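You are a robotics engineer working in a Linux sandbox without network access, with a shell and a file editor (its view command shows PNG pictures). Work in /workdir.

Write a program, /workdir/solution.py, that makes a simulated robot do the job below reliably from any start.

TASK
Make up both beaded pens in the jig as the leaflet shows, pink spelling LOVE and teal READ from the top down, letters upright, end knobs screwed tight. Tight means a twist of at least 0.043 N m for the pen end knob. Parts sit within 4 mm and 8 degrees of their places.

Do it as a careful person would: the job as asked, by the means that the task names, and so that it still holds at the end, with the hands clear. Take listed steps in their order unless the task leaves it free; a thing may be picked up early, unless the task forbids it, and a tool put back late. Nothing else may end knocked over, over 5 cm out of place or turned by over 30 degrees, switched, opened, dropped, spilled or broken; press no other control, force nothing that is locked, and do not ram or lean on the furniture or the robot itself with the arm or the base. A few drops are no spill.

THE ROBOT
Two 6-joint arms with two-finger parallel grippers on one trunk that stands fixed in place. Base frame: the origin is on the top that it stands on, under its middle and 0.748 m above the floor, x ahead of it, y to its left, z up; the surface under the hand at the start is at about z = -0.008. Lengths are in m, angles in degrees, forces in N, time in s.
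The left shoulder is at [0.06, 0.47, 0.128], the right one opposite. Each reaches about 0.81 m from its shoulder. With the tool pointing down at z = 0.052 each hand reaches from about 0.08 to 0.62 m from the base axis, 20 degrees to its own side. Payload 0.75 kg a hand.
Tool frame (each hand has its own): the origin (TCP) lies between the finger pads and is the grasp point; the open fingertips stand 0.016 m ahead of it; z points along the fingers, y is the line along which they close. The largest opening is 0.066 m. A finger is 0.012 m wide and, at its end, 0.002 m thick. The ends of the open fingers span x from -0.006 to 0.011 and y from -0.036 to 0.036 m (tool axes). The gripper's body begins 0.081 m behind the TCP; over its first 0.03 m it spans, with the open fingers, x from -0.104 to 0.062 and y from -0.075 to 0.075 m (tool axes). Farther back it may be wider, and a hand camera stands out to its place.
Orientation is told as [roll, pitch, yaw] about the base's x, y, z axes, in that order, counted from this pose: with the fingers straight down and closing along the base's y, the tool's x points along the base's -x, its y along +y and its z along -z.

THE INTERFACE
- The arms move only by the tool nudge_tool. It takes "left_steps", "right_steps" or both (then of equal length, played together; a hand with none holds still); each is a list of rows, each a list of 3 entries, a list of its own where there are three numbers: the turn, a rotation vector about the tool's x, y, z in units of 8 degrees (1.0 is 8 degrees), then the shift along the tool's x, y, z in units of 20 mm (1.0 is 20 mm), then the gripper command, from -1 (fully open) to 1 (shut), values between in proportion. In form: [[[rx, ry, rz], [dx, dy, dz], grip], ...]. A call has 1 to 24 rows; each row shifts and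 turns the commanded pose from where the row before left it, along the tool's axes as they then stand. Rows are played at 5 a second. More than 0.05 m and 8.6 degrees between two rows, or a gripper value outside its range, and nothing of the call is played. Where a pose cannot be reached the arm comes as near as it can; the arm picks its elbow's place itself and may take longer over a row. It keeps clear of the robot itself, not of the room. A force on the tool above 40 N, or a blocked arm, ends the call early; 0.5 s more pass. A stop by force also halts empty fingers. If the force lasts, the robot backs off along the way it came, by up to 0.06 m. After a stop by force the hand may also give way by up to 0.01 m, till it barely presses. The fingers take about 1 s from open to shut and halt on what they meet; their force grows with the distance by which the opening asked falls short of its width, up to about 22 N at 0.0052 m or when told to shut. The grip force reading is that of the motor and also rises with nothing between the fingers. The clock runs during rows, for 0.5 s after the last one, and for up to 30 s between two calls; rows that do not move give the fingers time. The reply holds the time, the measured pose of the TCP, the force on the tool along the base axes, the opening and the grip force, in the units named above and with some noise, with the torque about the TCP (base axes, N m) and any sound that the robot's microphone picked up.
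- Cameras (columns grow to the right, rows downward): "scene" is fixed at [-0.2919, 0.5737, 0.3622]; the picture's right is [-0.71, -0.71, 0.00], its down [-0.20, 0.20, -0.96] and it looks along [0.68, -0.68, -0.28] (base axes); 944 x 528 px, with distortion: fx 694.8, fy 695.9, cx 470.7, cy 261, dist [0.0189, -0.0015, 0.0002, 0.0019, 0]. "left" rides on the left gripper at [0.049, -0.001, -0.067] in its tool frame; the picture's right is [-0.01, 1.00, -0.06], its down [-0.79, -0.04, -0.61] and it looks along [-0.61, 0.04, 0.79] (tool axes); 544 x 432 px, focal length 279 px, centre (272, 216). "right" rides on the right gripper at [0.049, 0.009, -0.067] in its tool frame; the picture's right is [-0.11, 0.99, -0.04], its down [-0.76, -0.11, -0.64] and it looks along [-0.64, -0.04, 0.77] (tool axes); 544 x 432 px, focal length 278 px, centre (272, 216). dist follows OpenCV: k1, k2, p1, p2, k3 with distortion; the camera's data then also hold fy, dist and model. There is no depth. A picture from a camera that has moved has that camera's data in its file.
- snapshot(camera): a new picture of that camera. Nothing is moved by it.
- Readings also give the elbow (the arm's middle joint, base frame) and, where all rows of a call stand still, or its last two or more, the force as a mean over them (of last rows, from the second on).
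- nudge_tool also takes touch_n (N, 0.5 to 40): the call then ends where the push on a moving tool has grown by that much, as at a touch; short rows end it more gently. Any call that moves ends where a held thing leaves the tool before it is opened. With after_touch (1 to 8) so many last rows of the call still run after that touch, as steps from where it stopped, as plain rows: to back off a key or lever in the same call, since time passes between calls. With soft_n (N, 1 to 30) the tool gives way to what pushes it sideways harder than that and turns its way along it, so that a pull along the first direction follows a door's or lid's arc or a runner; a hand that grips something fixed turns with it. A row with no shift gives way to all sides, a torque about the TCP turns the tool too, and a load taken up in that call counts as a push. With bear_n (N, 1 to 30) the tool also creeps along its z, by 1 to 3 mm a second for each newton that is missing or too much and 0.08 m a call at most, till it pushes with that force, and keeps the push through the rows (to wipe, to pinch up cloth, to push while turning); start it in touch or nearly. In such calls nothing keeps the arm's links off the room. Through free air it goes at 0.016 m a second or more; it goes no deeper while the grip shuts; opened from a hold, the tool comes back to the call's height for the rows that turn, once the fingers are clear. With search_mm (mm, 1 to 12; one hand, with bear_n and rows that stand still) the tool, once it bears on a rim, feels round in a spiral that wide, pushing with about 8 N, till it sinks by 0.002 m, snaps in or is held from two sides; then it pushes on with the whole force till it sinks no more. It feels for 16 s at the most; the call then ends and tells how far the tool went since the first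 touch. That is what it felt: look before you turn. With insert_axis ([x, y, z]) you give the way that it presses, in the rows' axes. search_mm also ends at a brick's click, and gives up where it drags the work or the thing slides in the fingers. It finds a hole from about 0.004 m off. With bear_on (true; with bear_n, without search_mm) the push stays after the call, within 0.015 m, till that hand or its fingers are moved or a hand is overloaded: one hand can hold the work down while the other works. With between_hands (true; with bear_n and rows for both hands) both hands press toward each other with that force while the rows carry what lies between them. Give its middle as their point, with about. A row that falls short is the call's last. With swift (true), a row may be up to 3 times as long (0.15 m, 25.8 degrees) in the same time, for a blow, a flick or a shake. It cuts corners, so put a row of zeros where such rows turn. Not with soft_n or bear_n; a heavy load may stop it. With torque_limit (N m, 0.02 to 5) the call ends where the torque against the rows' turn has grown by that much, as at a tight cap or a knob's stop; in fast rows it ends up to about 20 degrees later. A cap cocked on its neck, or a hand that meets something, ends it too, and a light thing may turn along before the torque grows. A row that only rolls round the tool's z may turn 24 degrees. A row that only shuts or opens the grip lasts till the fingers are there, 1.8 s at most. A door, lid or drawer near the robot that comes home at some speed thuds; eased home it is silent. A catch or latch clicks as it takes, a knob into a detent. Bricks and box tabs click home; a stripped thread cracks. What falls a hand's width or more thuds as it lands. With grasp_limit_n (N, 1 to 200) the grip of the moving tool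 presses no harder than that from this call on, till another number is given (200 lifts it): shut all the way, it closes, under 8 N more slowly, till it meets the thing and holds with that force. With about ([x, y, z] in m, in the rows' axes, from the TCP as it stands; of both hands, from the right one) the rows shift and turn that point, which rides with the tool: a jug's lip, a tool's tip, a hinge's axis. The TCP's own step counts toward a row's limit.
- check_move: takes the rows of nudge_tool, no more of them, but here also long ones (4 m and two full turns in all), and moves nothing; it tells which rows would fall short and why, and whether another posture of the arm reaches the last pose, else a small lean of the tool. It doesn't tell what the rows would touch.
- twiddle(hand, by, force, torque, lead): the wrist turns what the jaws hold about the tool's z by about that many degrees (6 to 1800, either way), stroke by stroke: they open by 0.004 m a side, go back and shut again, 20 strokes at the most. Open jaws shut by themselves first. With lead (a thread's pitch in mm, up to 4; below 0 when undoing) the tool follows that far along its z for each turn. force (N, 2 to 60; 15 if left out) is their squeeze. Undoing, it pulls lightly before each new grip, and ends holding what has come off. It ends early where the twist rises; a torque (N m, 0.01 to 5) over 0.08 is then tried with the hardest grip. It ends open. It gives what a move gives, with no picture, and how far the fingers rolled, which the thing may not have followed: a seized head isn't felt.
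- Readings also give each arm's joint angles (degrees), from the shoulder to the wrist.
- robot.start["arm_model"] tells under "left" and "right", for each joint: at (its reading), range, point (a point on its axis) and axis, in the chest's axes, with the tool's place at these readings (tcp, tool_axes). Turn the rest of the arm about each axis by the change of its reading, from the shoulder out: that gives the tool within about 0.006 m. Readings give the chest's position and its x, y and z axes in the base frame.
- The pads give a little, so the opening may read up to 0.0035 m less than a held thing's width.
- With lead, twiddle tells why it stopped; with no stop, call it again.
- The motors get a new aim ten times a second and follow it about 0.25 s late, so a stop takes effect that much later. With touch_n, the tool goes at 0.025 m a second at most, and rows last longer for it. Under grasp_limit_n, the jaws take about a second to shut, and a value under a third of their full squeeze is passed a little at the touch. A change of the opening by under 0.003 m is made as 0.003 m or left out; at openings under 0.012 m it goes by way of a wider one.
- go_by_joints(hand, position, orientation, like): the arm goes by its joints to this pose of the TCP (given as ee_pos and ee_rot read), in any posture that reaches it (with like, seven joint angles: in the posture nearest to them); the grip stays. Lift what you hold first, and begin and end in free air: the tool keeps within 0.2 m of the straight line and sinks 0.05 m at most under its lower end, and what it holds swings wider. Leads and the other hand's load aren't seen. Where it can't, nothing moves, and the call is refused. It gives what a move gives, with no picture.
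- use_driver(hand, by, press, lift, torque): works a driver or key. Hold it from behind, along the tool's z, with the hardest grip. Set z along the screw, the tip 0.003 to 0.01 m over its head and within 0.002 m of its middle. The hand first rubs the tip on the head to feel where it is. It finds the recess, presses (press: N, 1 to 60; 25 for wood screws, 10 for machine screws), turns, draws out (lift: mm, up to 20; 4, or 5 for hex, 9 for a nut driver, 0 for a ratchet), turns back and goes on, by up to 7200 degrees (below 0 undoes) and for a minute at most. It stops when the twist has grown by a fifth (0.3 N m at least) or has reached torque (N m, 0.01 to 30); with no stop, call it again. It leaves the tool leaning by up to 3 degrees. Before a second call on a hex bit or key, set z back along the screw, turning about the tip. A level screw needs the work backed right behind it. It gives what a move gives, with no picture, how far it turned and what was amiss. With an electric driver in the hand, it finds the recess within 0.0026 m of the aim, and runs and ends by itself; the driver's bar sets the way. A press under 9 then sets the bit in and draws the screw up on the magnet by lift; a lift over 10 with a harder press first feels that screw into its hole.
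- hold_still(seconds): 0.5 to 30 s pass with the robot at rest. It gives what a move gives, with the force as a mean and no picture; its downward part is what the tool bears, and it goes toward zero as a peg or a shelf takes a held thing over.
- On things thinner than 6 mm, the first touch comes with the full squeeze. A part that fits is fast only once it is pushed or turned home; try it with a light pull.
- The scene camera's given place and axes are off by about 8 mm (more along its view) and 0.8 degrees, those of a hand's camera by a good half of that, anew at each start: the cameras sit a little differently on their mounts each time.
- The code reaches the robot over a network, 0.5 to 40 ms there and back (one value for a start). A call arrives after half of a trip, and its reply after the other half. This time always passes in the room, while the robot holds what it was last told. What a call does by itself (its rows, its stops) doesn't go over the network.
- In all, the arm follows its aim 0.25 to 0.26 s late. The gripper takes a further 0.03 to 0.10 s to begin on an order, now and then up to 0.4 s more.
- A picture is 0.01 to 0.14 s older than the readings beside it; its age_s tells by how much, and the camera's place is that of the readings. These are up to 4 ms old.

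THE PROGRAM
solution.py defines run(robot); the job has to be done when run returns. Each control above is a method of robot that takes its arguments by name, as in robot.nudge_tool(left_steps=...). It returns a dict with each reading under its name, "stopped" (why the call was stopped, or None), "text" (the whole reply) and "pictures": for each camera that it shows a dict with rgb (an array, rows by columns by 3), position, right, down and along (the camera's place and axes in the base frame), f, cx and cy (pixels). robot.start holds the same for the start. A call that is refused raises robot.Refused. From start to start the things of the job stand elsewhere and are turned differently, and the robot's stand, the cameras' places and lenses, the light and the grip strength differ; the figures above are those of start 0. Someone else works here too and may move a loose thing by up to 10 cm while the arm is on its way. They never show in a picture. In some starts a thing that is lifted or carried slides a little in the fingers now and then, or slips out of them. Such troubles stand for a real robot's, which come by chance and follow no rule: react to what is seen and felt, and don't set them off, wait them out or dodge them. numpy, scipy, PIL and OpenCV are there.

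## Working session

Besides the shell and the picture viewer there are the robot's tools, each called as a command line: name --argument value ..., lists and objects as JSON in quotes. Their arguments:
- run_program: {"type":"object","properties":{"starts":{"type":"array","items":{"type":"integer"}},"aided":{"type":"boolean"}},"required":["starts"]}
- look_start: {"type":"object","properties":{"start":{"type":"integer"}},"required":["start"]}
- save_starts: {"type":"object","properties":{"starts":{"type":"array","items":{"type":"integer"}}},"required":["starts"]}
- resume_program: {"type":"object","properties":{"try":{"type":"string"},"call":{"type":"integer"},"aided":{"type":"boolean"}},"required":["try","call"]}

Start 0 reads:
clock: 0.0
left_ee_pos: [0.3425, 0.0817, 0.2215]
left_ee_rot: [0.7, 0.5, -0.4]
left_ft_force: [0.2, 0.0, 0.7]
left_wrist_torque: [-0.02, 0.0, 0.0]
left_gripper_width: 0.066
left_gripper_force: 0.1
left_joint angles: [53.9, 26.7, 0.0, 53.3, 0.0, 100.9, 53.5]
left_elbow: [0.1709, 0.3178, 0.3689]
right_ee_pos: [0.329, -0.2564, 0.2587]
right_ee_rot: [-0.4, 0.8, 0.1]
right_ft_force: [0.2, 0.1, -0.6]
right_wrist_torque: [0.02, 0.0, 0.0]
right_gripper_width: 0.066
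right_gripper_force: 0.0
right_joint angles: [38.4, -2.2, 0.0, 86.8, 0.2, 96.3, 38.2]
right_elbow: [0.098, -0.44, 0.43]
chest position: [0.0002, 0.0, 0.1279]
chest axes: [[1.0, -0.0004, 0.0], [0.0004, 1.0, 0.0], [0.0, 0.0, 1.0]]
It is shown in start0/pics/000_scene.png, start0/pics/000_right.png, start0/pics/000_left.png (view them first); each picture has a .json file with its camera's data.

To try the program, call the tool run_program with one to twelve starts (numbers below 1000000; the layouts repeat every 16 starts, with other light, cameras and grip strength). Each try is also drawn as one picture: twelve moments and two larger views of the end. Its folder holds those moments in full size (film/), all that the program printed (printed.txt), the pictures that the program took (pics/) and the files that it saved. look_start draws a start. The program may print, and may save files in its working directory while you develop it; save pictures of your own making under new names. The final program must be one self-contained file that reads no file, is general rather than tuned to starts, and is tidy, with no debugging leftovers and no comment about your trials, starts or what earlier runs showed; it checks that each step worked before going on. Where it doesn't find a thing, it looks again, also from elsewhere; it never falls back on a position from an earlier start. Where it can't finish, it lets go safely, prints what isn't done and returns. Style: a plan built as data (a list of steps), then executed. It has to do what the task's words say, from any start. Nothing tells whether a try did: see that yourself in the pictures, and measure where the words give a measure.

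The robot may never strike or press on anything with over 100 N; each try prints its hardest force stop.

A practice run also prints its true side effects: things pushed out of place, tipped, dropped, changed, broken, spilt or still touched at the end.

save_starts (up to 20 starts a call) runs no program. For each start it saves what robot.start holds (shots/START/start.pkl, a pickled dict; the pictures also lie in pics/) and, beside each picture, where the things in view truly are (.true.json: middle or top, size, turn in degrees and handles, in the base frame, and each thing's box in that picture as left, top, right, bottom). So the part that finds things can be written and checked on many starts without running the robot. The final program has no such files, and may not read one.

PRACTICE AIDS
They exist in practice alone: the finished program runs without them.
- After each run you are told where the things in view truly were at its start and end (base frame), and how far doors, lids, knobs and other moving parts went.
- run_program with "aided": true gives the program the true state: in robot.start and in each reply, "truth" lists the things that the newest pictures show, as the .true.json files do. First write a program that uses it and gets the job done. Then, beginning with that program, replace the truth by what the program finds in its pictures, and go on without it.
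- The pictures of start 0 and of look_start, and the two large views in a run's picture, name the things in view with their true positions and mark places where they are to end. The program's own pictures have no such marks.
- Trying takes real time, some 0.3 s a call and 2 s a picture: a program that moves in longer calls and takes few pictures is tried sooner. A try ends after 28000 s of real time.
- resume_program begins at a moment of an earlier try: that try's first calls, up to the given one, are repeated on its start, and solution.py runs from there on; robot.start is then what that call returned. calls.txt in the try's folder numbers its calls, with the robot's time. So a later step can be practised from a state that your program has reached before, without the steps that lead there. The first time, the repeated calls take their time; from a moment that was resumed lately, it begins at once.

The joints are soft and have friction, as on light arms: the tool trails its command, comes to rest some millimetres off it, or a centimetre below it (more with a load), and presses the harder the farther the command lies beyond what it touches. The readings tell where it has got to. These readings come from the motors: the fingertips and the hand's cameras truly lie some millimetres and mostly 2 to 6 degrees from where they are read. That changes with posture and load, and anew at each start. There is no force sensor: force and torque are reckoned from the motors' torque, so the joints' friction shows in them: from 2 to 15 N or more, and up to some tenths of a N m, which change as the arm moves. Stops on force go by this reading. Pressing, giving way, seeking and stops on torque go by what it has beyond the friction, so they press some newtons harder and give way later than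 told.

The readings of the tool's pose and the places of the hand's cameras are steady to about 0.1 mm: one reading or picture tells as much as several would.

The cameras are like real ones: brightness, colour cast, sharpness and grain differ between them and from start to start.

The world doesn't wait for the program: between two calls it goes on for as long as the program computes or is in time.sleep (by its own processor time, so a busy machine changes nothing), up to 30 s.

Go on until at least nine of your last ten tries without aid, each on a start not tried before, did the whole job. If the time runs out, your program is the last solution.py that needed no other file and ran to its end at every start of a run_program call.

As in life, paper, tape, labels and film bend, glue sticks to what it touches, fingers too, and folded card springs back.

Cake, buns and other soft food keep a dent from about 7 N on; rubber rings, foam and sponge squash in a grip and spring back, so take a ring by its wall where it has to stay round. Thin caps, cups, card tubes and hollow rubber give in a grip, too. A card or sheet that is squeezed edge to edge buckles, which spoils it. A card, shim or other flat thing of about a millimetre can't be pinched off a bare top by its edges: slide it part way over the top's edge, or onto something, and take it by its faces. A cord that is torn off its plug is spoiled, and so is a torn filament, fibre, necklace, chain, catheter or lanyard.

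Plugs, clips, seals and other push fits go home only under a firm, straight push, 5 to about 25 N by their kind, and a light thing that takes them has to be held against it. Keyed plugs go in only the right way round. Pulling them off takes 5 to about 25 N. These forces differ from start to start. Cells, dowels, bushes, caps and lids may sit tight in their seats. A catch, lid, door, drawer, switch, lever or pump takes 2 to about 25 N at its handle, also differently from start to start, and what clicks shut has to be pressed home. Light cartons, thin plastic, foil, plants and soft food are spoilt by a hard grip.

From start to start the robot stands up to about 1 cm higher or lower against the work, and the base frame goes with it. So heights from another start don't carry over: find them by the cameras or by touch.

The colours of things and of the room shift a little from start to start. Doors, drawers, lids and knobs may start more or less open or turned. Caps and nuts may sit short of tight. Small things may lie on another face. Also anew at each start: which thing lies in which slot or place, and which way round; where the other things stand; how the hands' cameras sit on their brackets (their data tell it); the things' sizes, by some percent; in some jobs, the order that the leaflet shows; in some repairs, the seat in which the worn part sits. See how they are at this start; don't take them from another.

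```bash
cd /workdir; ls -laR . | head -50; cat start0/pics/*.json; nproc; free -g; python3 -V; pip list 2>/dev/null
```

```text
.:
total 16
drwxr-xr-x  4 agent agent 4096 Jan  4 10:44 .
drwxr-xr-x 22 root  root  4096 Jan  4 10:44 ..
drwxr-xr-x  2 agent agent 4096 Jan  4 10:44 pics
drwxr-xr-x  3 agent agent 4096 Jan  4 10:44 start0

./pics:
total 8
drwxr-xr-x 2 agent agent 4096 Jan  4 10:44 .
drwxr-xr-x 4 agent agent 4096 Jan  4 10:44 ..

./start0:
total 12
drwxr-xr-x 3 agent agent 4096 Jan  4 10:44 .
drwxr-xr-x 4 agent agent 4096 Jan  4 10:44 ..
drwxr-xr-x 2 agent agent 4096 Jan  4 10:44 pics

./start0/pics:
total 1344
drwxr-xr-x 2 agent agent   4096 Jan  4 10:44 .
drwxr-xr-x 3 agent agent   4096 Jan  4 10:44 ..
-rw-r--r-- 1 agent agent    198 Jan  1  1970 000_left.json
-rw-r--r-- 1 agent agent 303288 Jan  1  1970 000_left.png
-rw-r--r-- 1 agent agent    199 Jan  1  1970 000_right.json
-rw-r--r-- 1 agent agent 306595 Jan  1  1970 000_right.png
-rw-r--r-- 1 agent agent    274 Jan  1  1970 000_scene.json
-rw-r--r-- 1 agent agent 740209 Jan  1  1970 000_scene.png
{"position": [0.2943, 0.0791, 0.2885], "right": [0.0146, 0.9974, 0.0707], "down": [0.7935, -0.0546, 0.6061], "along": [0.6083, 0.0473, -0.7923], "f": 278.7, "cx": 272.0, "cy": 216.0, "age_s": 0.095}{"position": [0.2802, -0.248, 0.3263], "right": [0.1051, 0.9939, 0.0328], "down": [0.7709, -0.1023, 0.6287], "along": [0.6283, -0.0408, -0.7769], "f": 277.8, "cx": 272.0, "cy": 216.0, "age_s": 0.098}{"position": [-0.2919, 0.5737, 0.3622], "right": [-0.7062, -0.708, 0.0], "down": [-0.1982, 0.1977, -0.96], "along": [0.6797, -0.678, -0.2799], "f": 694.8, "cx": 470.7, "cy": 261.0, "fy": 695.9, "dist": [0.0189, -0.0015, 0.0002, 0.0019, 0], "model": "radial", "age_s": 0.082}2
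               total        used        free      shared  buff/cache   available
Mem:               3           0           3           0           0           3
Swap:              0           0           0
Python 3.13.15
```

View /workdir/start0/pics/000_scene.png

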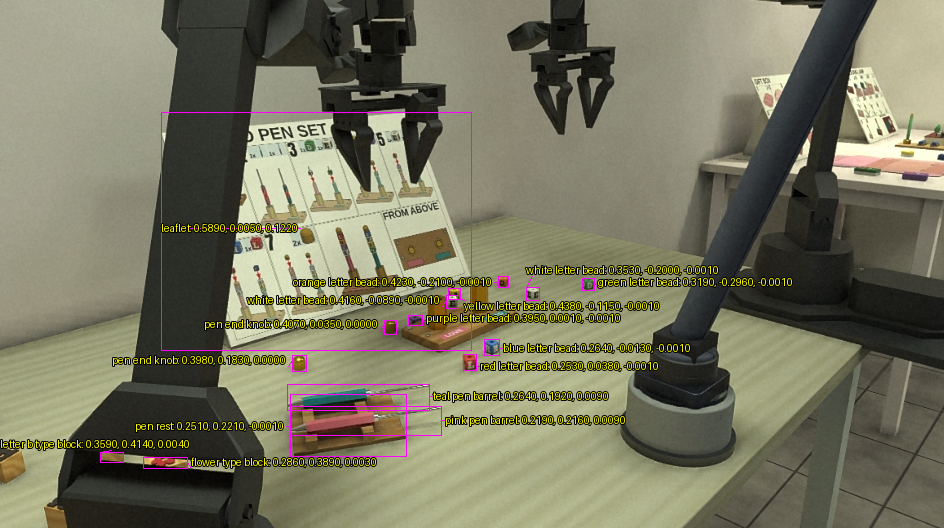

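View /workdir/start0/pics/000_right.png

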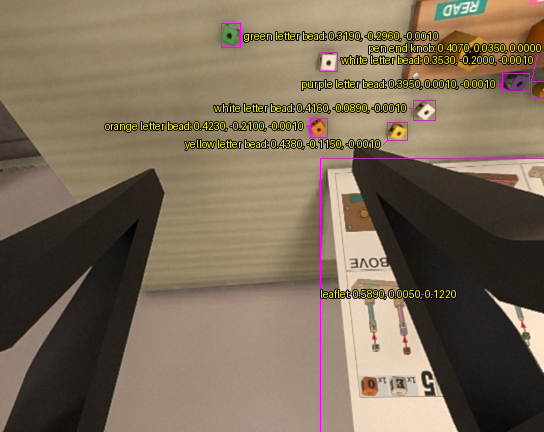

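View /workdir/start0/pics/000_left.png

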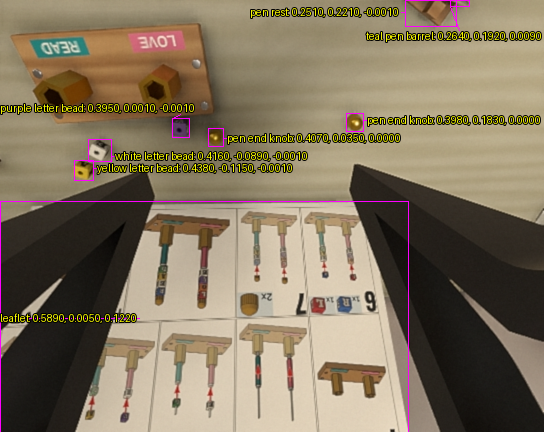

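save_starts --starts '[0,1,2,3,4,5,6,7,8,9,10,11,12,13,14,15]'

```text
shots/0: start.pkl, pics/000_scene.true.json, pics/000_right.true.json, pics/000_left.true.json
shots/1: start.pkl, pics/000_scene.true.json, pics/000_right.true.json, pics/000_left.true.json
shots/2: start.pkl, pics/000_scene.true.json, pics/000_right.true.json, pics/000_left.true.json
shots/3: start.pkl, pics/000_scene.true.json, pics/000_right.true.json, pics/000_left.true.json
shots/4: start.pkl, pics/000_scene.true.json, pics/000_right.true.json, pics/000_left.true.json
shots/5: start.pkl, pics/000_scene.true.json, pics/000_right.true.json, pics/000_left.true.json
shots/6: start.pkl, pics/000_scene.true.json, pics/000_right.true.json, pics/000_left.true.json
shots/7: start.pkl, pics/000_scene.true.json, pics/000_right.true.json, pics/000_left.true.json
shots/8: start.pkl, pics/000_scene.true.json, pics/000_right.true.json, pics/000_left.true.json
shots/9: start.pkl, pics/000_scene.true.json, pics/000_right.true.json, pics/000_left.true.json
shots/10: start.pkl, pics/000_scene.true.json, pics/000_right.true.json, pics/000_left.true.json
shots/11: start.pkl, pics/000_scene.true.json, pics/000_right.true.json, pics/000_left.true.json
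shots/12: start.pkl, pics/000_scene.true.json, pics/000_right.true.json, pics/000_left.true.json
shots/13: start.pkl, pics/000_scene.true.json, pics/000_right.true.json, pics/000_left.true.json
shots/14: start.pkl, pics/000_scene.true.json, pics/000_right.true.json, pics/000_left.true.json
shots/15: start.pkl, pics/000_scene.true.json, pics/000_right.true.json, pics/000_left.true.json
```

```bash
cd /workdir; ls -R shots/0; cat shots/0/pics/000_scene.true.json; echo; cat shots/0/pics/000_left.true.json; python3 -c "
import pickle
d=pickle.load(open('shots/0/start.pkl','rb'))
for k,v in d.items():
    if k=='pictures':
        for c,p in v.items(): print(c,{a:(b if a!='rgb' else b.shape) for a,b in p.items()})
    else: print(k,v)
"; python3 -c "import cv2,scipy,numpy,PIL;print(cv2.__version__,scipy.__version__,numpy.__version__,PIL.__version__)"; python3 -c "import matplotlib"; python3 -c "import torch"; python3 -c "import sklearn"; which gcc
```

```text
shots/0:
pics
start.pkl

shots/0/pics:
000_left.json
000_left.png
000_left.true.json
000_right.json
000_right.png
000_right.true.json
000_scene.json
000_scene.png
000_scene.true.json
{"time_s": 0.0, "things": [{"name": "pink pen barrel", "centre": [0.219, 0.216, 0.009], "size": [0.012, 0.013, 0.15], "yaw": 60.0, "tilt": 90, "foot_top_z": [0.003, 0.015], "box": [290, 406, 441, 435]}, {"name": "white letter bead", "centre": [0.416, -0.089, -0.001], "size": [0.014, 0.014, 0.014], "yaw": 51.0, "tilt": 0, "foot_top_z": [-0.008, 0.006], "box": [446, 295, 457, 308]}, {"name": "purple letter bead", "centre": [0.395, 0.001, -0.001], "size": [0.014, 0.014, 0.014], "yaw": -97.0, "tilt": 0, "foot_top_z": [-0.008, 0.006], "box": [408, 315, 422, 325]}, {"name": "orange letter bead", "centre": [0.423, -0.21, -0.001], "size": [0.014,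 0.014, 0.014], "yaw": -150.0, "tilt": 0, "foot_top_z": [-0.008, 0.006], "box": [498, 276, 508, 287]}, {"name": "red letter bead", "centre": [0.253, 0.038, -0.001], "size": [0.014, 0.014, 0.014], "yaw": 59.0, "tilt": 0, "foot_top_z": [-0.008, 0.006], "box": [463, 354, 476, 370]}, {"name": "teal pen barrel", "centre": [0.264, 0.192, 0.009], "size": [0.012, 0.013, 0.15], "yaw": 60.0, "tilt": 90, "foot_top_z": [0.003, 0.015], "box": [287, 384, 429, 410]}, {"name": "green letter bead", "centre": [0.319, -0.296, -0.001], "size": [0.014, 0.014, 0.014], "yaw": -31.0, "tilt": 0, "foot_top_z": [-0.008, 0.006], "box": [582, 278, 594, 290]}, {"name": "yellow letter bead", "centre": [0.438, -0.115, -0.001], "size": [0.014, 0.014, 0.014], "yaw": -24.0, "tilt": 0, "foot_top_z": [-0.008, 0.006], "box": [448, 288, 460, 299]}, {"name": "white letter bead", "centre": [0.353, -0.2, -0.001], "size": [0.014, 0.014, 0.014], "yaw": 82.0, "tilt": 0, "foot_top_z": [-0.008, 0.006], "box": [526, 287, 539, 300]}, {"name": "blue letter bead", "centre": [0.264, -0.013, -0.001], "size": [0.014, 0.014, 0.014], "yaw": 2.0, "tilt": 0, "foot_top_z": [-0.008, 0.006], "box": [484, 339, 499, 355]}, {"name": "pen end knob", "centre": [0.407, 0.035, 0.0], "size": [0.016, 0.016, 0.016], "yaw": -68.0, "tilt": 0, "foot_top_z": [-0.008, 0.008], "box": [384, 320, 396, 334]}, {"name": "pen end knob", "centre": [0.398, 0.183, 0.0], "size": [0.016, 0.016, 0.016], "yaw": -37.0, "tilt": 0, "foot_top_z": [-0.008, 0.008], "box": [292, 355, 306, 371]}, {"name": "pen rest", "centre": [0.251, 0.221, -0.001], "size": [0.108, 0.089, 0.015], "yaw": -119.0, "tilt": 0, "foot_top_z": [-0.008, 0.006], "box": [290, 394, 406, 456]}, {"name": "leaflet", "centre": [0.589, 0.005, 0.122], "size": [0.415, 0.19, 0.262], "yaw": -93.0, "tilt":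 0, "foot_top_z": [-0.008, 0.253], "box": [161, 112, 471, 350]}, {"name": "flower type block", "centre": [0.286, 0.389, 0.003], "size": [0.031, 0.025, 0.023], "yaw": -103.0, "tilt": 0, "foot_top_z": [-0.008, 0.015], "box": [143, 457, 187, 468]}, {"name": "letter b type block", "centre": [0.359, 0.414, 0.004], "size": [0.021, 0.025, 0.025], "yaw": -97.0, "tilt": 0, "foot_top_z": [-0.008, 0.017], "box": [100, 452, 123, 462]}]}
{"time_s": 0.0, "things": [{"name": "pink pen barrel", "centre": [0.219, 0.216, 0.009], "size": [0.012, 0.013, 0.15], "yaw": 60.0, "tilt": 90, "foot_top_z": [0.003, 0.015]}, {"name": "white letter bead", "centre": [0.416, -0.089, -0.001], "size": [0.014, 0.014, 0.014], "yaw": 51.0, "tilt": 0, "foot_top_z": [-0.008, 0.006], "box": [88, 139, 111, 161]}, {"name": "purple letter bead", "centre": [0.395, 0.001, -0.001], "size": [0.014, 0.014, 0.014], "yaw": -97.0, "tilt": 0, "foot_top_z": [-0.008, 0.006], "box": [172, 118, 189, 137]}, {"name": "orange letter bead", "centre": [0.423, -0.21, -0.001], "size": [0.014, 0.014, 0.014], "yaw": -150.0, "tilt": 0, "foot_top_z": [-0.008, 0.006]}, {"name": "red letter bead", "centre": [0.253, 0.038, -0.001], "size": [0.014, 0.014, 0.014], "yaw": 59.0, "tilt": 0, "foot_top_z": [-0.008, 0.006]}, {"name": "teal pen barrel", "centre": [0.264, 0.192, 0.009], "size": [0.012, 0.013, 0.15], "yaw": 60.0, "tilt": 90, "foot_top_z": [0.003, 0.015], "box": [450, 0, 469, 6]}, {"name": "green letter bead", "centre": [0.319, -0.296, -0.001], "size": [0.014, 0.014, 0.014], "yaw": -31.0, "tilt": 0, "foot_top_z": [-0.008, 0.006]}, {"name": "yellow letter bead", "centre": [0.438, -0.115, -0.001], "size": [0.014, 0.014, 0.014], "yaw": -24.0, "tilt": 0, "foot_top_z": [-0.008, 0.006], "box": [74, 160, 93, 180]}, {"name": "white letter bead",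 "centre": [0.353, -0.2, -0.001], "size": [0.014, 0.014, 0.014], "yaw": 82.0, "tilt": 0, "foot_top_z": [-0.008, 0.006]}, {"name": "blue letter bead", "centre": [0.264, -0.013, -0.001], "size": [0.014, 0.014, 0.014], "yaw": 2.0, "tilt": 0, "foot_top_z": [-0.008, 0.006]}, {"name": "pen end knob", "centre": [0.407, 0.035, 0.0], "size": [0.016, 0.016, 0.016], "yaw": -68.0, "tilt": 0, "foot_top_z": [-0.008, 0.008], "box": [208, 128, 223, 146]}, {"name": "pen end knob", "centre": [0.398, 0.183, 0.0], "size": [0.016, 0.016, 0.016], "yaw": -37.0, "tilt": 0, "foot_top_z": [-0.008, 0.008], "box": [346, 113, 363, 131]}, {"name": "pen rest", "centre": [0.251, 0.221, -0.001], "size": [0.108, 0.089, 0.015], "yaw": -119.0, "tilt": 0, "foot_top_z": [-0.008, 0.006], "box": [405, 0, 456, 26]}, {"name": "leaflet", "centre": [0.589, 0.005, 0.122], "size": [0.415, 0.19, 0.262], "yaw": -93.0, "tilt": 0, "foot_top_z": [-0.008, 0.253], "box": [0, 201, 408, 432]}, {"name": "flower type block", "centre": [0.286, 0.389, 0.003], "size": [0.031, 0.025, 0.023], "yaw": -103.0, "tilt": 0, "foot_top_z": [-0.008, 0.015]}, {"name": "letter b type block", "centre": [0.359, 0.414, 0.004], "size": [0.021, 0.025, 0.025], "yaw": -97.0, "tilt": 0, "foot_top_z": [-0.008, 0.017]}]}stopped None
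text clock: 0.0
left_ee_pos: [0.3425, 0.0817, 0.2215]
left_ee_rot: [0.7, 0.5, -0.4]
left_ft_force: [0.2, 0.0, 0.7]
left_wrist_torque: [-0.02, 0.0, 0.0]
left_gripper_width: 0.066
left_gripper_force: 0.1
left_joint angles: [53.9, 26.7, 0.0, 53.3, 0.0, 100.9, 53.5]
left_elbow: [0.1709, 0.3178, 0.3689]
right_ee_pos: [0.329, -0.2564, 0.2587]
right_ee_rot: [-0.4, 0.8, 0.1]
right_ft_force: [0.2, 0.1, -0.6]
right_wrist_torque: [0.02, 0.0, 0.0]
right_gripper_width: 0.066
right_gripper_force: 0.0
right_joint angles: [38.4, -2.2, 0.0, 86.8, 0.2, 96.3, 38.2]
right_elbow: [0.098, -0.44, 0.43]
chest position: [0.0002, 0.0, 0.1279]
chest axes: [[1.0, -0.0004, 0.0], [0.0004, 1.0, 0.0], [0.0, 0.0, 1.0]]
clock 0.0
left_ee_pos [0.3425, 0.0817, 0.2215]
left_ee_rot [0.7, 0.5, -0.4]
left_ft_force [0.2, 0.0, 0.7]
left_wrist_torque [-0.02, 0.0, 0.0]
left_gripper_width 0.066
left_gripper_force 0.1
left_joint angles [53.9, 26.7, 0.0, 53.3, 0.0, 100.9, 53.5]
left_elbow [0.1709, 0.3178, 0.3689]
right_ee_pos [0.329, -0.2564, 0.2587]
right_ee_rot [-0.4, 0.8, 0.1]
right_ft_force [0.2, 0.1, -0.6]
right_wrist_torque [0.02, 0.0, 0.0]
right_gripper_width 0.066
right_gripper_force 0.0
right_joint angles [38.4, -2.2, 0.0, 86.8, 0.2, 96.3, 38.2]
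right_elbow [0.098, -0.44, 0.43]
chest position [0.0002, 0.0, 0.1279]
chest axes [[1.0, -0.0004, 0.0], [0.0004, 1.0, 0.0], [0.0, 0.0, 1.0]]
scene {'position': array([-0.2919,  0.5737,  0.3622]), 'right': array([-0.7062, -0.708 ,  0.    ]), 'down': array([-0.1982,  0.1977, -0.96  ]), 'along': array([ 0.6797, -0.678 , -0.2799]), 'f': 694.8, 'cx': 470.7, 'cy': 261.0, 'fy': 695.9, 'dist': array([ 0.0189, -0.0015,  0.0002,  0.0019,  0.    ]), 'model': 'radial', 'age_s': 0.082, 'rgb': (528, 944, 3)}
right {'position': array([ 0.2802, -0.248 ,  0.3263]), 'right': array([0.1051, 0.9939, 0.0328]), 'down': array([ 0.7709, -0.1023,  0.6287]), 'along': array([ 0.6283, -0.0408, -0.7769]), 'f': 277.8, 'cx': 272.0, 'cy': 216.0, 'age_s': 0.098, 'rgb': (432, 544, 3)}
left {'position': array([0.2943, 0.0791, 0.2885]), 'right': array([0.0146, 0.9974, 0.0707]), 'down': array([ 0.7935, -0.0546,  0.6061]), 'along': array([ 0.6083,  0.0473, -0.7923]), 'f': 278.7, 'cx': 272.0, 'cy': 216.0, 'age_s': 0.095, 'rgb': (432, 544, 3)}
arm_model {'left': {'at': [53.94, 26.69, 0.0, 53.33, 0.02, 100.92, 53.54], 'range': [[-175.0, 175.0], [-104.0, 70.0], [0.0, 0.0], [2.0, 178.0], [-175.0, 175.0], [-105.0, 126.0], [-175.0, 175.0]], 'point': [[0.06, 0.47, -0.048], [0.06, 0.47, 0.0], [0.06, 0.47, 0.0], [0.1706, 0.3181, 0.2413], [0.2865, 0.1588, 0.276], [0.3445, 0.0792, 0.2933], [0.3435, 0.0806, 0.1886]], 'axis': [[0.0, 0.0, -1.0], [0.8084, 0.5886, 0.0], [0.0, 0.0, 0.0], [0.8084, 0.5886, 0.0], [-0.5797, 0.7962, -0.1733], [0.8085, 0.5885, -0.0004], [0.01, -0.0131, 0.9999]], 'slides': [False, False, False, False, False, False, False], 'tcp': [0.3426, 0.0818, 0.0936], 'tool_axes': [[-0.9999, 0.0063, 0.0093], [0.0064, 0.9999, 0.013], [-0.0092, 0.0131, -0.9999]]}, 'right': {'at': [38.37, -2.16, 0.0, 86.76, 0.17, 96.3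, 38.21], 'range': [[-175.0, 175.0], [-104.0, 70.0], [0.0, 0.0], [2.0, 178.0], [-175.0, 175.0], [-105.0, 126.0], [-175.0, 175.0]], 'point': [[0.06, -0.47, -0.048], [0.06, -0.47, 0.0], [0.06, -0.47, 0.0], [0.0978, -0.4401, 0.3021], [0.2539, -0.3165, 0.3209], [0.3319, -0.2547, 0.3303], [0.3305, -0.2555, 0.2256]], 'axis': [[0.0, 0.0, 1.0], [-0.6207, 0.7841, 0.0], [0.0, 0.0, 0.0], [-0.6207, 0.7841, 0.0], [0.7806, 0.6179, 0.0942], [-0.6209, 0.7839, 0.0029], [-0.014, -0.0073, -0.9999]], 'slides': [False, False, False, False, False, False, False], 'tcp': [0.3292, -0.2562, 0.1306], 'tool_axes': [[-0.9999, -0.0023, 0.0132], [-0.0024, 1.0, -0.0073], [-0.0132, -0.0073, -0.9999]]}}
4.12.0 1.16.1 2.3.5 12.3.0Traceback (most recent call last):
  File "<string>", line 1, in <module>
    import matplotlib
ModuleNotFoundError: No module named 'matplotlib'
Traceback (most recent call last):
  File "<string>", line 1, in <module>
    import torch
ModuleNotFoundError: No module named 'torch'
Traceback (most recent call last):
  File "<string>", line 1, in <module>
    import sklearn
ModuleNotFoundError: No module named 'sklearn'
which: no gcc in (/usr/local/sbin:/usr/local/bin:/usr/sbin:/usr/bin:/sbin:/bin)
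```

View /workdir/shots/0/pics/000_scene.png

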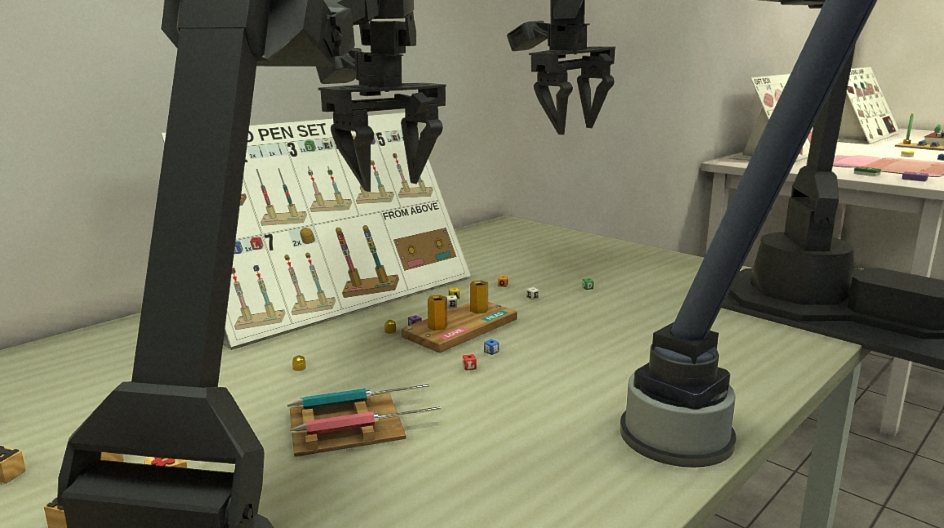

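```bash
cd /workdir; mkdir -p tools v; cat > tools/lay.py <<'E'
import json,glob,pickle
for s in range(16):
    th={}
    for c in ['scene','left','right']:
        for t in json.load(open(f'shots/{s}/pics/000_{c}.true.json'))['things']:
            th[(t['name'],tuple(t['centre']))]=t
    d=pickle.load(open(f'shots/{s}/start.pkl','rb'))
    print('==',s,d['left_ee_pos'],d['right_ee_pos'],d['pictures']['scene']['position'])
    print('; '.join(f"{t['name'].replace(' letter bead','').replace(' pen barrel','P')} {t['centre'][0]:.3f},{t['centre'][1]:.3f} y{t['yaw']:.0f}"+(f" t{t['tilt']}" if t['tilt'] else '') for k,t in sorted(th.items())))
    print({t['name'][:8]:(t['size'],t['foot_top_z']) for k,t in sorted(th.items()) if t['name'] in('red letter bead','pen end knob','pink pen barrel')})
E
python3 tools/lay.py
python3 -c "
import cv2,numpy as np
ims=[cv2.resize(cv2.imread(f'shots/{s}/pics/000_scene.png')[100:500,100:750],None,fx=.9,fy=.9) for s in range(1,10)]
cv2.imwrite('v/a.png',np.vstack([np.hstack(ims[i*3:i*3+3]) for i in range(3)]))"
```

```text
== 0 [0.3425, 0.0817, 0.2215] [0.329, -0.2564, 0.2587] [-0.2919  0.5737  0.3622]
blue 0.264,-0.013 y2; flower type block 0.286,0.389 y-103; green 0.319,-0.296 y-31; leaflet 0.589,0.005 y-93; letter b type block 0.359,0.414 y-97; orange 0.423,-0.210 y-150; pen end knob 0.398,0.183 y-37; pen end knob 0.407,0.035 y-68; pen rest 0.251,0.221 y-119; pinkP 0.219,0.216 y60 t90; purple 0.395,0.001 y-97; red 0.253,0.038 y59; tealP 0.264,0.192 y60 t90; white 0.353,-0.200 y82; white 0.416,-0.089 y51; yellow 0.438,-0.115 y-24
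{'pen end ': ([0.016, 0.016, 0.016], [-0.008, 0.008]), 'pink pen': ([0.012, 0.013, 0.15], [0.003, 0.015]), 'red lett': ([0.014, 0.014, 0.014], [-0.008, 0.006])}
== 1 [0.3972, 0.4704, 0.3033] [0.2768, -0.4105, 0.3095] [-0.0913 -0.9207  0.502 ]
blue 0.208,-0.325 y-102; green 0.372,-0.232 y122; leaflet 0.563,0.397 y-86; orange 0.276,-0.361 y-5; pen end knob 0.428,-0.193 y107; pen end knob 0.440,-0.464 y-42; pinkP 0.288,-0.100 y-68 t90; purple 0.298,-0.205 y1; red 0.281,-0.405 y-97; side stick 0.310,0.586 y4; spacing bar 0.264,0.584 y-85; tealP 0.336,-0.082 y-68 t90; type chase 0.251,0.410 y-142; white 0.243,-0.509 y44; white 0.459,-0.326 y-61; yellow 0.234,-0.446 y175
{'pen end ': ([0.017, 0.017, 0.018], [-0.003, 0.015]), 'pink pen': ([0.012, 0.014, 0.16], [0.009, 0.021]), 'red lett': ([0.015, 0.015, 0.015], [-0.003, 0.013])}
== 2 [0.3967, 0.4696, 0.2979] [0.3423, -0.4099, 0.3034] [-0.319   0.708   0.4708]
blue 0.448,-0.306 y155; green 0.178,-0.296 y-179; heart type block 0.391,0.464 y-47; letter e type block 0.468,0.424 y-50; letter i type block 0.337,0.519 y-85; letter s type block 0.324,0.444 y-77; orange 0.309,-0.203 y-48; pen end knob 0.453,0.069 y-109; pen end knob 0.461,0.177 y-59; pinkP 0.239,0.155 y-71 t90; purple 0.355,0.077 y-45; red 0.225,0.035 y146; tealP 0.288,0.167 y-71 t90; white 0.221,-0.255 y143; white 0.233,-0.020 y-25; yellow 0.470,-0.057 y92
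{'pen end ': ([0.017, 0.017, 0.018], [-0.003, 0.014]), 'pink pen': ([0.012, 0.014, 0.161], [0.009, 0.022]), 'red lett': ([0.016, 0.016, 0.016], [-0.003, 0.012])}
== 3 [0.3249, 0.1374, 0.2254] [0.3302, -0.1224, 0.2248] [ 0.1544 -0.7829  0.389 ]
blue 0.305,0.123 y-104; flower type block 0.256,0.438 y-100; green 0.370,-0.159 y126; leaflet 0.594,0.099 y-84; letter b type block 0.312,0.470 y-101; orange 0.422,-0.179 y169; pen end knob 0.068,0.193 y-32; pen end knob 0.407,0.107 y-91; pen rest 0.284,0.253 y-110; pinkP 0.251,0.244 y82 t90; purple 0.361,0.133 y-132; red 0.446,-0.059 y126; tealP 0.296,0.222 y67 t90; white 0.322,-0.133 y-158; white 0.400,-0.079 y18; yellow 0.522,-0.216 y26
{'pen end ': ([0.016, 0.016, 0.017], [-0.006, 0.011]), 'pink pen': ([0.012, 0.014, 0.155], [0.006, 0.018]), 'red lett': ([0.015, 0.015, 0.015], [-0.006, 0.009])}
== 4 [0.2875, 0.0108, 0.2235] [0.4463, -0.4008, 0.2248] [0.1924 0.5895 0.6281]
blue 0.302,-0.092 y-114; flower type block 0.362,0.283 y-48; green 0.408,-0.288 y65; leaflet 0.610,-0.166 y-97; letter b type block 0.428,0.325 y-50; orange 0.424,-0.198 y-47; pen end knob 0.420,-0.116 y-136; pen end knob 0.527,0.114 y34; pen rest 0.305,0.126 y-97; pinkP 0.281,0.126 y83 t90; purple 0.462,-0.226 y-148; red 0.457,-0.090 y-52; tealP 0.325,0.117 y-98 t90; white 0.433,-0.151 y-36; white 0.471,-0.128 y-130; yellow 0.278,-0.012 y68
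{'pen end ': ([0.016, 0.016, 0.016], [-0.006, 0.01]), 'pink pen': ([0.011, 0.013, 0.149], [0.004, 0.017]), 'red lett': ([0.014, 0.014, 0.014], [-0.006, 0.008])}
== 5 [0.3492, 0.0495, 0.2287] [0.2983, -0.1886, 0.2901] [ 0.0556 -0.1475  1.0164]
blue 0.219,-0.025 y100; flower type block 0.306,0.327 y-53; green 0.172,-0.158 y35; leaflet 0.581,-0.235 y-100; letter b type block 0.373,0.334 y-68; orange 0.423,-0.177 y6; pen end knob 0.213,0.088 y-140; pen end knob 0.258,-0.166 y-108; pen rest 0.388,0.143 y-89; pinkP 0.361,0.118 y86 t90; purple 0.367,-0.246 y57; red 0.345,-0.346 y-6; tealP 0.412,0.119 y86 t90; white 0.113,-0.248 y-61; white 0.291,-0.110 y36; yellow 0.276,-0.418 y-106
{'pen end ': ([0.017, 0.017, 0.017], [-0.002, 0.015]), 'pink pen': ([0.012, 0.014, 0.157], [0.011, 0.023]), 'red lett': ([0.015, 0.015, 0.015], [-0.002, 0.013])}
== 6 [0.3165, 0.1563, 0.2325] [0.341, -0.0887, 0.2315] [ 0.1065 -0.8486  0.3285]
blue 0.184,0.027 y49; flower type block 0.281,0.448 y-126; green 0.313,-0.153 y-66; leaflet 0.592,-0.055 y-87; letter b type block 0.340,0.466 y-81; orange 0.422,0.073 y-79; pen end knob 0.270,0.140 y-104; pen end knob 0.493,0.250 y157; pen rest 0.153,0.153 y-60; pinkP 0.141,0.126 y-52 t90; purple 0.254,0.024 y49; red 0.282,-0.234 y-93; tealP 0.183,0.150 y-52 t90; white 0.227,-0.018 y79; white 0.409,-0.217 y40; yellow 0.365,-0.236 y163
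{'pen end ': ([0.017, 0.017, 0.018], [-0.001, 0.017]), 'pink pen': ([0.013, 0.015, 0.165], [0.011, 0.024]), 'red lett': ([0.016, 0.016, 0.016], [-0.001, 0.015])}
== 7 [0.3318, 0.1185, 0.266] [0.3283, -0.1281, 0.2546] [ 0.0146 -0.4071  0.8332]
blue 0.445,-0.198 y-77; flower type block 0.245,0.415 y-77; green 0.473,0.044 y36; leaflet 0.612,0.088 y-82; orange 0.251,-0.066 y-14; pen end knob 0.208,0.286 y-37; pen end knob 0.210,-0.037 y-137; pen rest 0.344,0.205 y-76; pinkP 0.326,0.183 y46 t90; purple 0.288,-0.309 y-47; red 0.356,-0.125 y-40; tealP 0.373,0.197 y10 t90; white 0.260,0.070 y19; white 0.450,-0.133 y-21; yellow 0.268,-0.176 y-89
{'pen end ': ([0.016, 0.016, 0.017], [-0.009, 0.008]), 'pink pen': ([0.012, 0.014, 0.152], [0.004, 0.016]), 'red lett': ([0.015, 0.015, 0.015], [-0.009, 0.006])}
== 8 [0.3324, 0.1179, 0.2702] [0.2959, -0.1929, 0.3013] [-0.3704  0.5058  0.5363]
blue 0.454,-0.169 y-165; green 0.204,0.035 y-140; leaflet 0.584,0.175 y-84; orange 0.351,-0.329 y90; pen end knob 0.386,0.326 y-83; pen end knob 0.447,0.032 y-163; pen rest 0.187,0.262 y-77; pinkP 0.167,0.235 y87 t90; purple 0.335,-0.242 y-143; red 0.530,-0.158 y93; tealP 0.214,0.246 y84 t90; white 0.243,-0.017 y114; white 0.434,-0.064 y167; yellow 0.449,0.096 y48
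{'pen end ': ([0.017, 0.017, 0.018], [-0.008, 0.01]), 'pink pen': ([0.013, 0.015, 0.164], [0.004, 0.017]), 'red lett': ([0.016, 0.016, 0.016], [-0.008, 0.008])}
== 9 [0.396, 0.4694, 0.2463] [0.3641, -0.3292, 0.2522] [-0.1869 -0.3337  0.9525]
blue 0.426,-0.239 y-45; green 0.373,-0.363 y-6; heart type block 0.382,0.513 y-70; letter b type block 0.384,0.427 y-47; letter e type block 0.457,0.464 y-107; letter s type block 0.320,0.495 y-104; orange 0.487,-0.283 y-51; pen end knob 0.326,0.211 y-77; pen end knob 0.374,0.074 y24; pinkP 0.138,0.139 y96 t90; purple 0.316,0.112 y-164; red 0.412,0.111 y-78; tealP 0.184,0.152 y96 t90; white 0.254,-0.030 y176; white 0.369,-0.241 y147; yellow 0.166,-0.288 y125
{'pen end ': ([0.017, 0.017, 0.018], [-0.006, 0.012]), 'pink pen': ([0.013, 0.015, 0.164], [0.006, 0.018]), 'red lett': ([0.016, 0.016, 0.016], [-0.006, 0.01])}
== 10 [0.3967, 0.4703, 0.2971] [0.3092, -0.4354, 0.3032] [-0.0172 -0.8944  0.4929]
blue 0.432,-0.079 y75; green 0.493,-0.329 y-106; heart type block 0.337,0.440 y-80; leaflet 0.555,0.557 y-83; letter e type block 0.387,0.338 y-98; letter r type block 0.392,0.395 y-133; orange 0.201,-0.257 y-88; pen end knob 0.365,0.142 y26; pen end knob 0.496,-0.146 y-110; pinkP 0.150,-0.043 y103 t90; purple 0.273,-0.125 y30; red 0.329,-0.299 y61; tealP 0.195,-0.028 y103 t90; white 0.193,-0.187 y-179; white 0.286,-0.214 y-168; yellow 0.360,-0.410 y-11
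{'pen end ': ([0.015, 0.015, 0.016], [-0.007, 0.009]), 'pink pen': ([0.011, 0.013, 0.147], [0.004, 0.015]), 'red lett': ([0.014, 0.014, 0.014], [-0.007, 0.007])}
== 11 [0.317, 0.1545, 0.2229] [0.3137, -0.1612, 0.2852] [-0.0716 -0.4824  0.7861]
blue 0.351,-0.319 y56; flower type block 0.278,0.433 y-119; green 0.250,0.084 y-129; leaflet 0.590,0.016 y-90; letter b type block 0.340,0.477 y-76; orange 0.386,-0.004 y-20; pen end knob 0.088,0.174 y137; pen end knob 0.442,0.010 y-62; pen rest 0.379,0.258 y-69; pinkP 0.357,0.234 y-168 t90; purple 0.399,-0.075 y27; red 0.337,-0.252 y61; tealP 0.406,0.251 y152 t90; white 0.311,0.098 y59; white 0.413,0.028 y-67; yellow 0.394,0.099 y117
{'pen end ': ([0.015, 0.015, 0.016], [-0.007, 0.009]), 'pink pen': ([0.011, 0.013, 0.144], [0.005, 0.016]), 'red lett': ([0.014, 0.014, 0.014], [-0.007, 0.007])}
== 12 [0.3587, 0.2124, 0.2297] [0.2769, -0.0813, 0.2635] [ 0.2018 -0.7103  0.3952]
blue 0.252,0.101 y-148; flower type block 0.304,0.439 y-52; green 0.482,-0.053 y102; leaflet 0.615,0.035 y-83; letter b type block 0.326,0.511 y-46; orange 0.429,-0.182 y172; pen end knob 0.200,0.142 y168; pen end knob 0.358,0.263 y29; pen rest 0.251,0.297 y-84; pinkP 0.227,0.277 y49 t90; purple 0.118,-0.073 y-110; red 0.412,-0.030 y-86; tealP 0.273,0.282 y112 t90; white 0.203,0.047 y150; white 0.343,0.158 y97; yellow 0.227,-0.159 y-133
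{'pen end ': ([0.015, 0.015, 0.016], [-0.001, 0.016]), 'pink pen': ([0.011, 0.013, 0.147], [0.012, 0.023]), 'red lett': ([0.014, 0.014, 0.014], [-0.001, 0.014])}
== 13 [0.2871, 0.0167, 0.2251] [0.3204, -0.2687, 0.3008] [-0.3436 -0.6146  0.3926]
blue 0.112,-0.208 y42; flower type block 0.279,0.405 y-113; green 0.432,-0.049 y-65; leaflet 0.614,-0.060 y-91; orange 0.298,-0.247 y147; pen end knob 0.345,0.150 y-44; pen end knob 0.369,0.327 y-5; pen rest 0.220,0.177 y-85; pinkP 0.201,0.146 y97 t90; purple 0.470,-0.171 y-62; red 0.418,-0.162 y-22; tealP 0.250,0.153 y97 t90; white 0.178,0.040 y77; white 0.363,-0.142 y60; yellow 0.382,-0.207 y-74
{'pen end ': ([0.016, 0.016, 0.017], [-0.005, 0.012]), 'pink pen': ([0.012, 0.014, 0.156], [0.006, 0.018]), 'red lett': ([0.015, 0.015, 0.015], [-0.005, 0.01])}
== 14 [0.3208, 0.1462, 0.2424] [0.3651, -0.2001, 0.2211] [-0.2704 -0.7001  0.6001]
blue 0.411,-0.044 y-74; flower type block 0.254,0.305 y-60; green 0.213,-0.025 y38; leaflet 0.608,-0.122 y-84; letter b type block 0.316,0.351 y-68; orange 0.356,-0.014 y26; pen end knob 0.422,0.252 y148; pen end knob 0.450,-0.037 y44; pen rest 0.323,0.119 y-105; pinkP 0.297,0.114 y-89 t90; purple 0.444,-0.337 y-44; red 0.333,-0.443 y-135; tealP 0.340,0.101 y-87 t90; white 0.306,-0.166 y88; white 0.406,0.003 y-30; yellow 0.330,-0.331 y127
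{'pen end ': ([0.015, 0.015, 0.016], [-0.008, 0.007]), 'pink pen': ([0.011, 0.013, 0.144], [0.004, 0.015]), 'red lett': ([0.014, 0.014, 0.014], [-0.008, 0.005])}
== 15 [0.2873, 0.014, 0.2305] [0.3053, -0.2862, 0.3129] [-0.0127 -0.7873  0.4929]
blue 0.321,-0.120 y82; green 0.156,-0.146 y-106; leaflet 0.606,-0.008 y-91; orange 0.434,-0.305 y73; pen end knob 0.404,0.347 y-60; pen end knob 0.473,0.204 y-73; pen rest 0.245,0.138 y-91; pinkP 0.221,0.120 y-78 t90; purple 0.241,-0.181 y100; red 0.364,-0.329 y2; tealP 0.268,0.120 y-78 t90; white 0.274,-0.041 y-161; white 0.467,-0.124 y93
{'pen end ': ([0.017, 0.017, 0.018], [-0.001, 0.017]), 'pink pen': ([0.013, 0.015, 0.165], [0.012, 0.024]), 'red lett': ([0.016, 0.016, 0.016], [-0.001, 0.015])}
```

View /workdir/v/a.png

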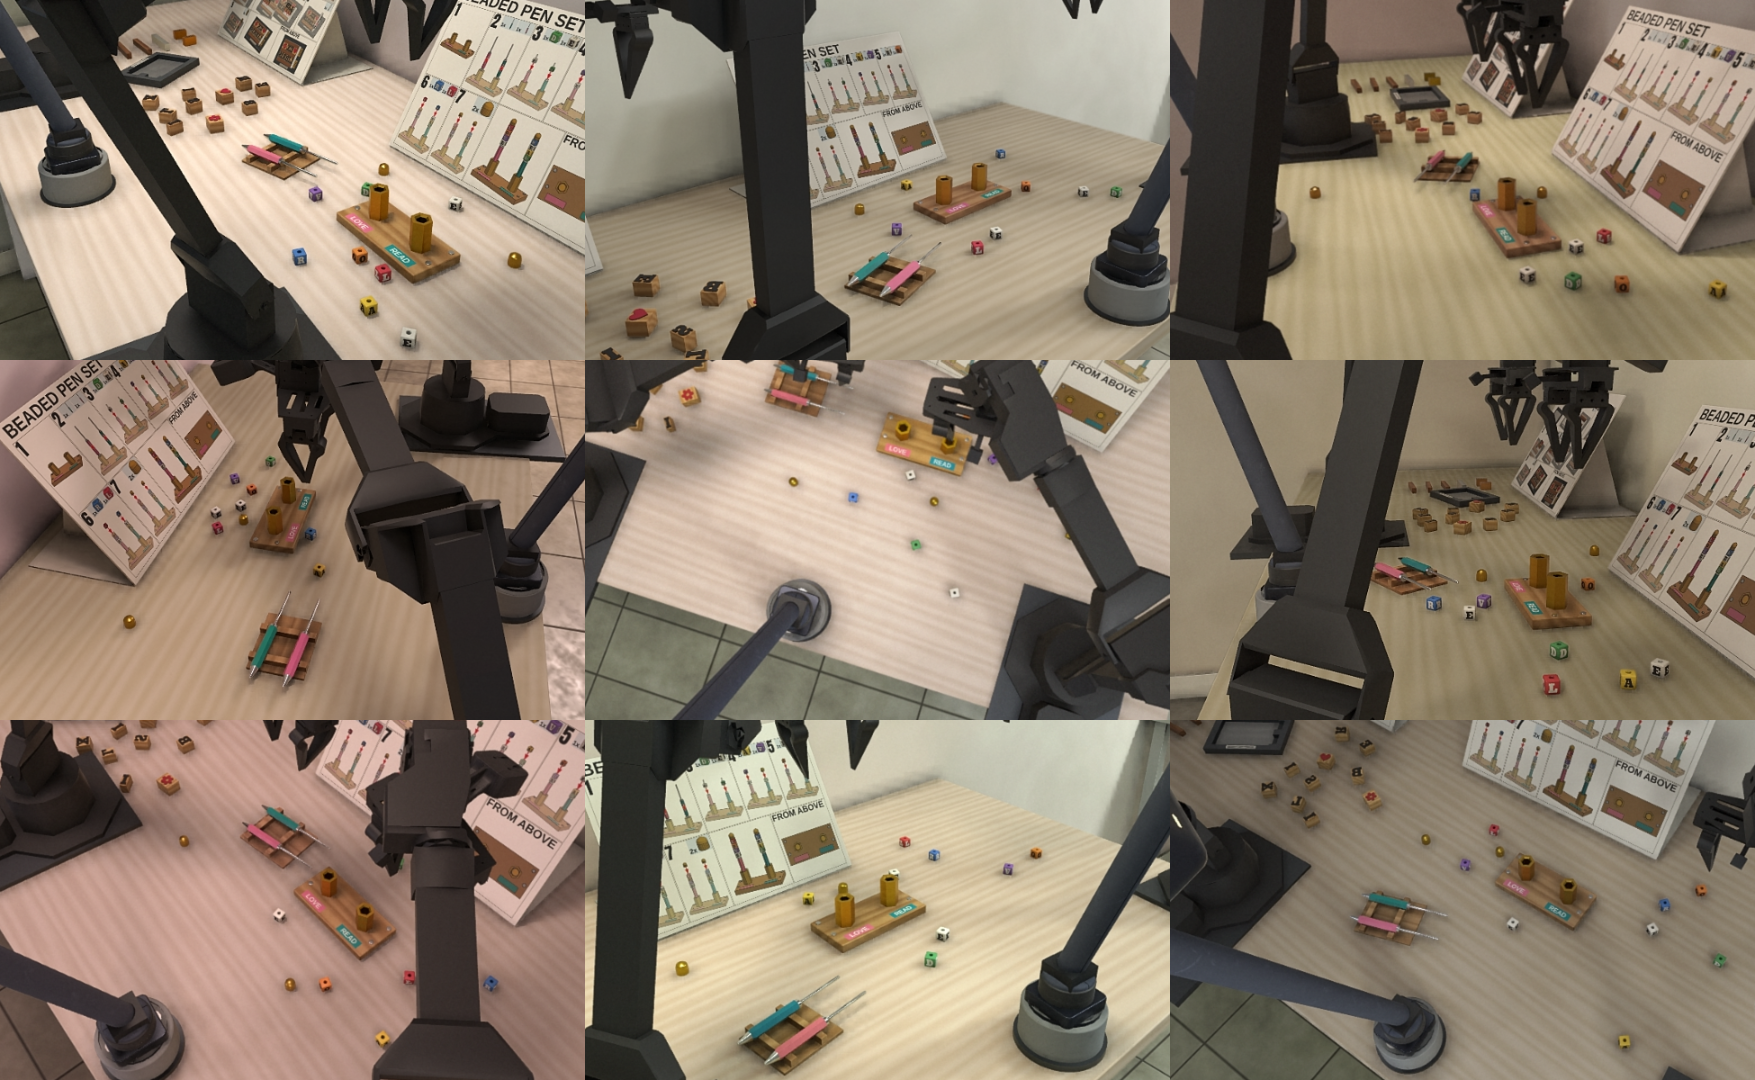

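look_start --start 3

```text
clock: 0.0
left_ee_pos: [0.3249, 0.1374, 0.2254]
left_ee_rot: [0.7, 0.5, -0.3]
left_ft_force: [0.1, 0.5, -0.2]
left_wrist_torque: [-0.02, 0.0, -0.01]
left_gripper_width: 0.066
left_gripper_force: 0.0
left_joint angles: [51.5, 13.7, 0.0, 72.6, 0.0, 94.6, 51.1]
left_elbow: [0.1399, 0.3689, 0.405]
right_ee_pos: [0.3302, -0.1224, 0.2248]
right_ee_rot: [-0.6, 0.7, 0.3]
right_ft_force: [-0.8, -0.6, 0.7]
right_wrist_torque: [0.02, -0.01, 0.0]
right_gripper_width: 0.066
right_gripper_force: 0.0
right_joint angles: [52.1, 17.0, 0.0, 67.8, 0.2, 96.1, 51.8]
right_elbow: [0.1489, -0.3559, 0.397]
chest position: [-0.0001, -0.0001, 0.1281]
chest axes: [[1.0, -0.0005, 0.0], [0.0005, 1.0, 0.0], [0.0, 0.0, 1.0]]
pictures: runs/002_start3/pics/000_scene.png, runs/002_start3/pics/000_right.png, runs/002_start3/pics/000_left.png
```

```bash
cd /workdir; python3 -c "
import cv2,numpy as np
ims=[cv2.resize(cv2.imread(f'shots/{s}/pics/000_scene.png'),None,fx=.8,fy=.8) for s in range(10,16)]
cv2.imwrite('v/a.png',np.vstack([np.hstack(ims[i*2:i*2+2]) for i in range(3)]))"; ls
```

```text
pics
runs
shots
start0
tools
v
```

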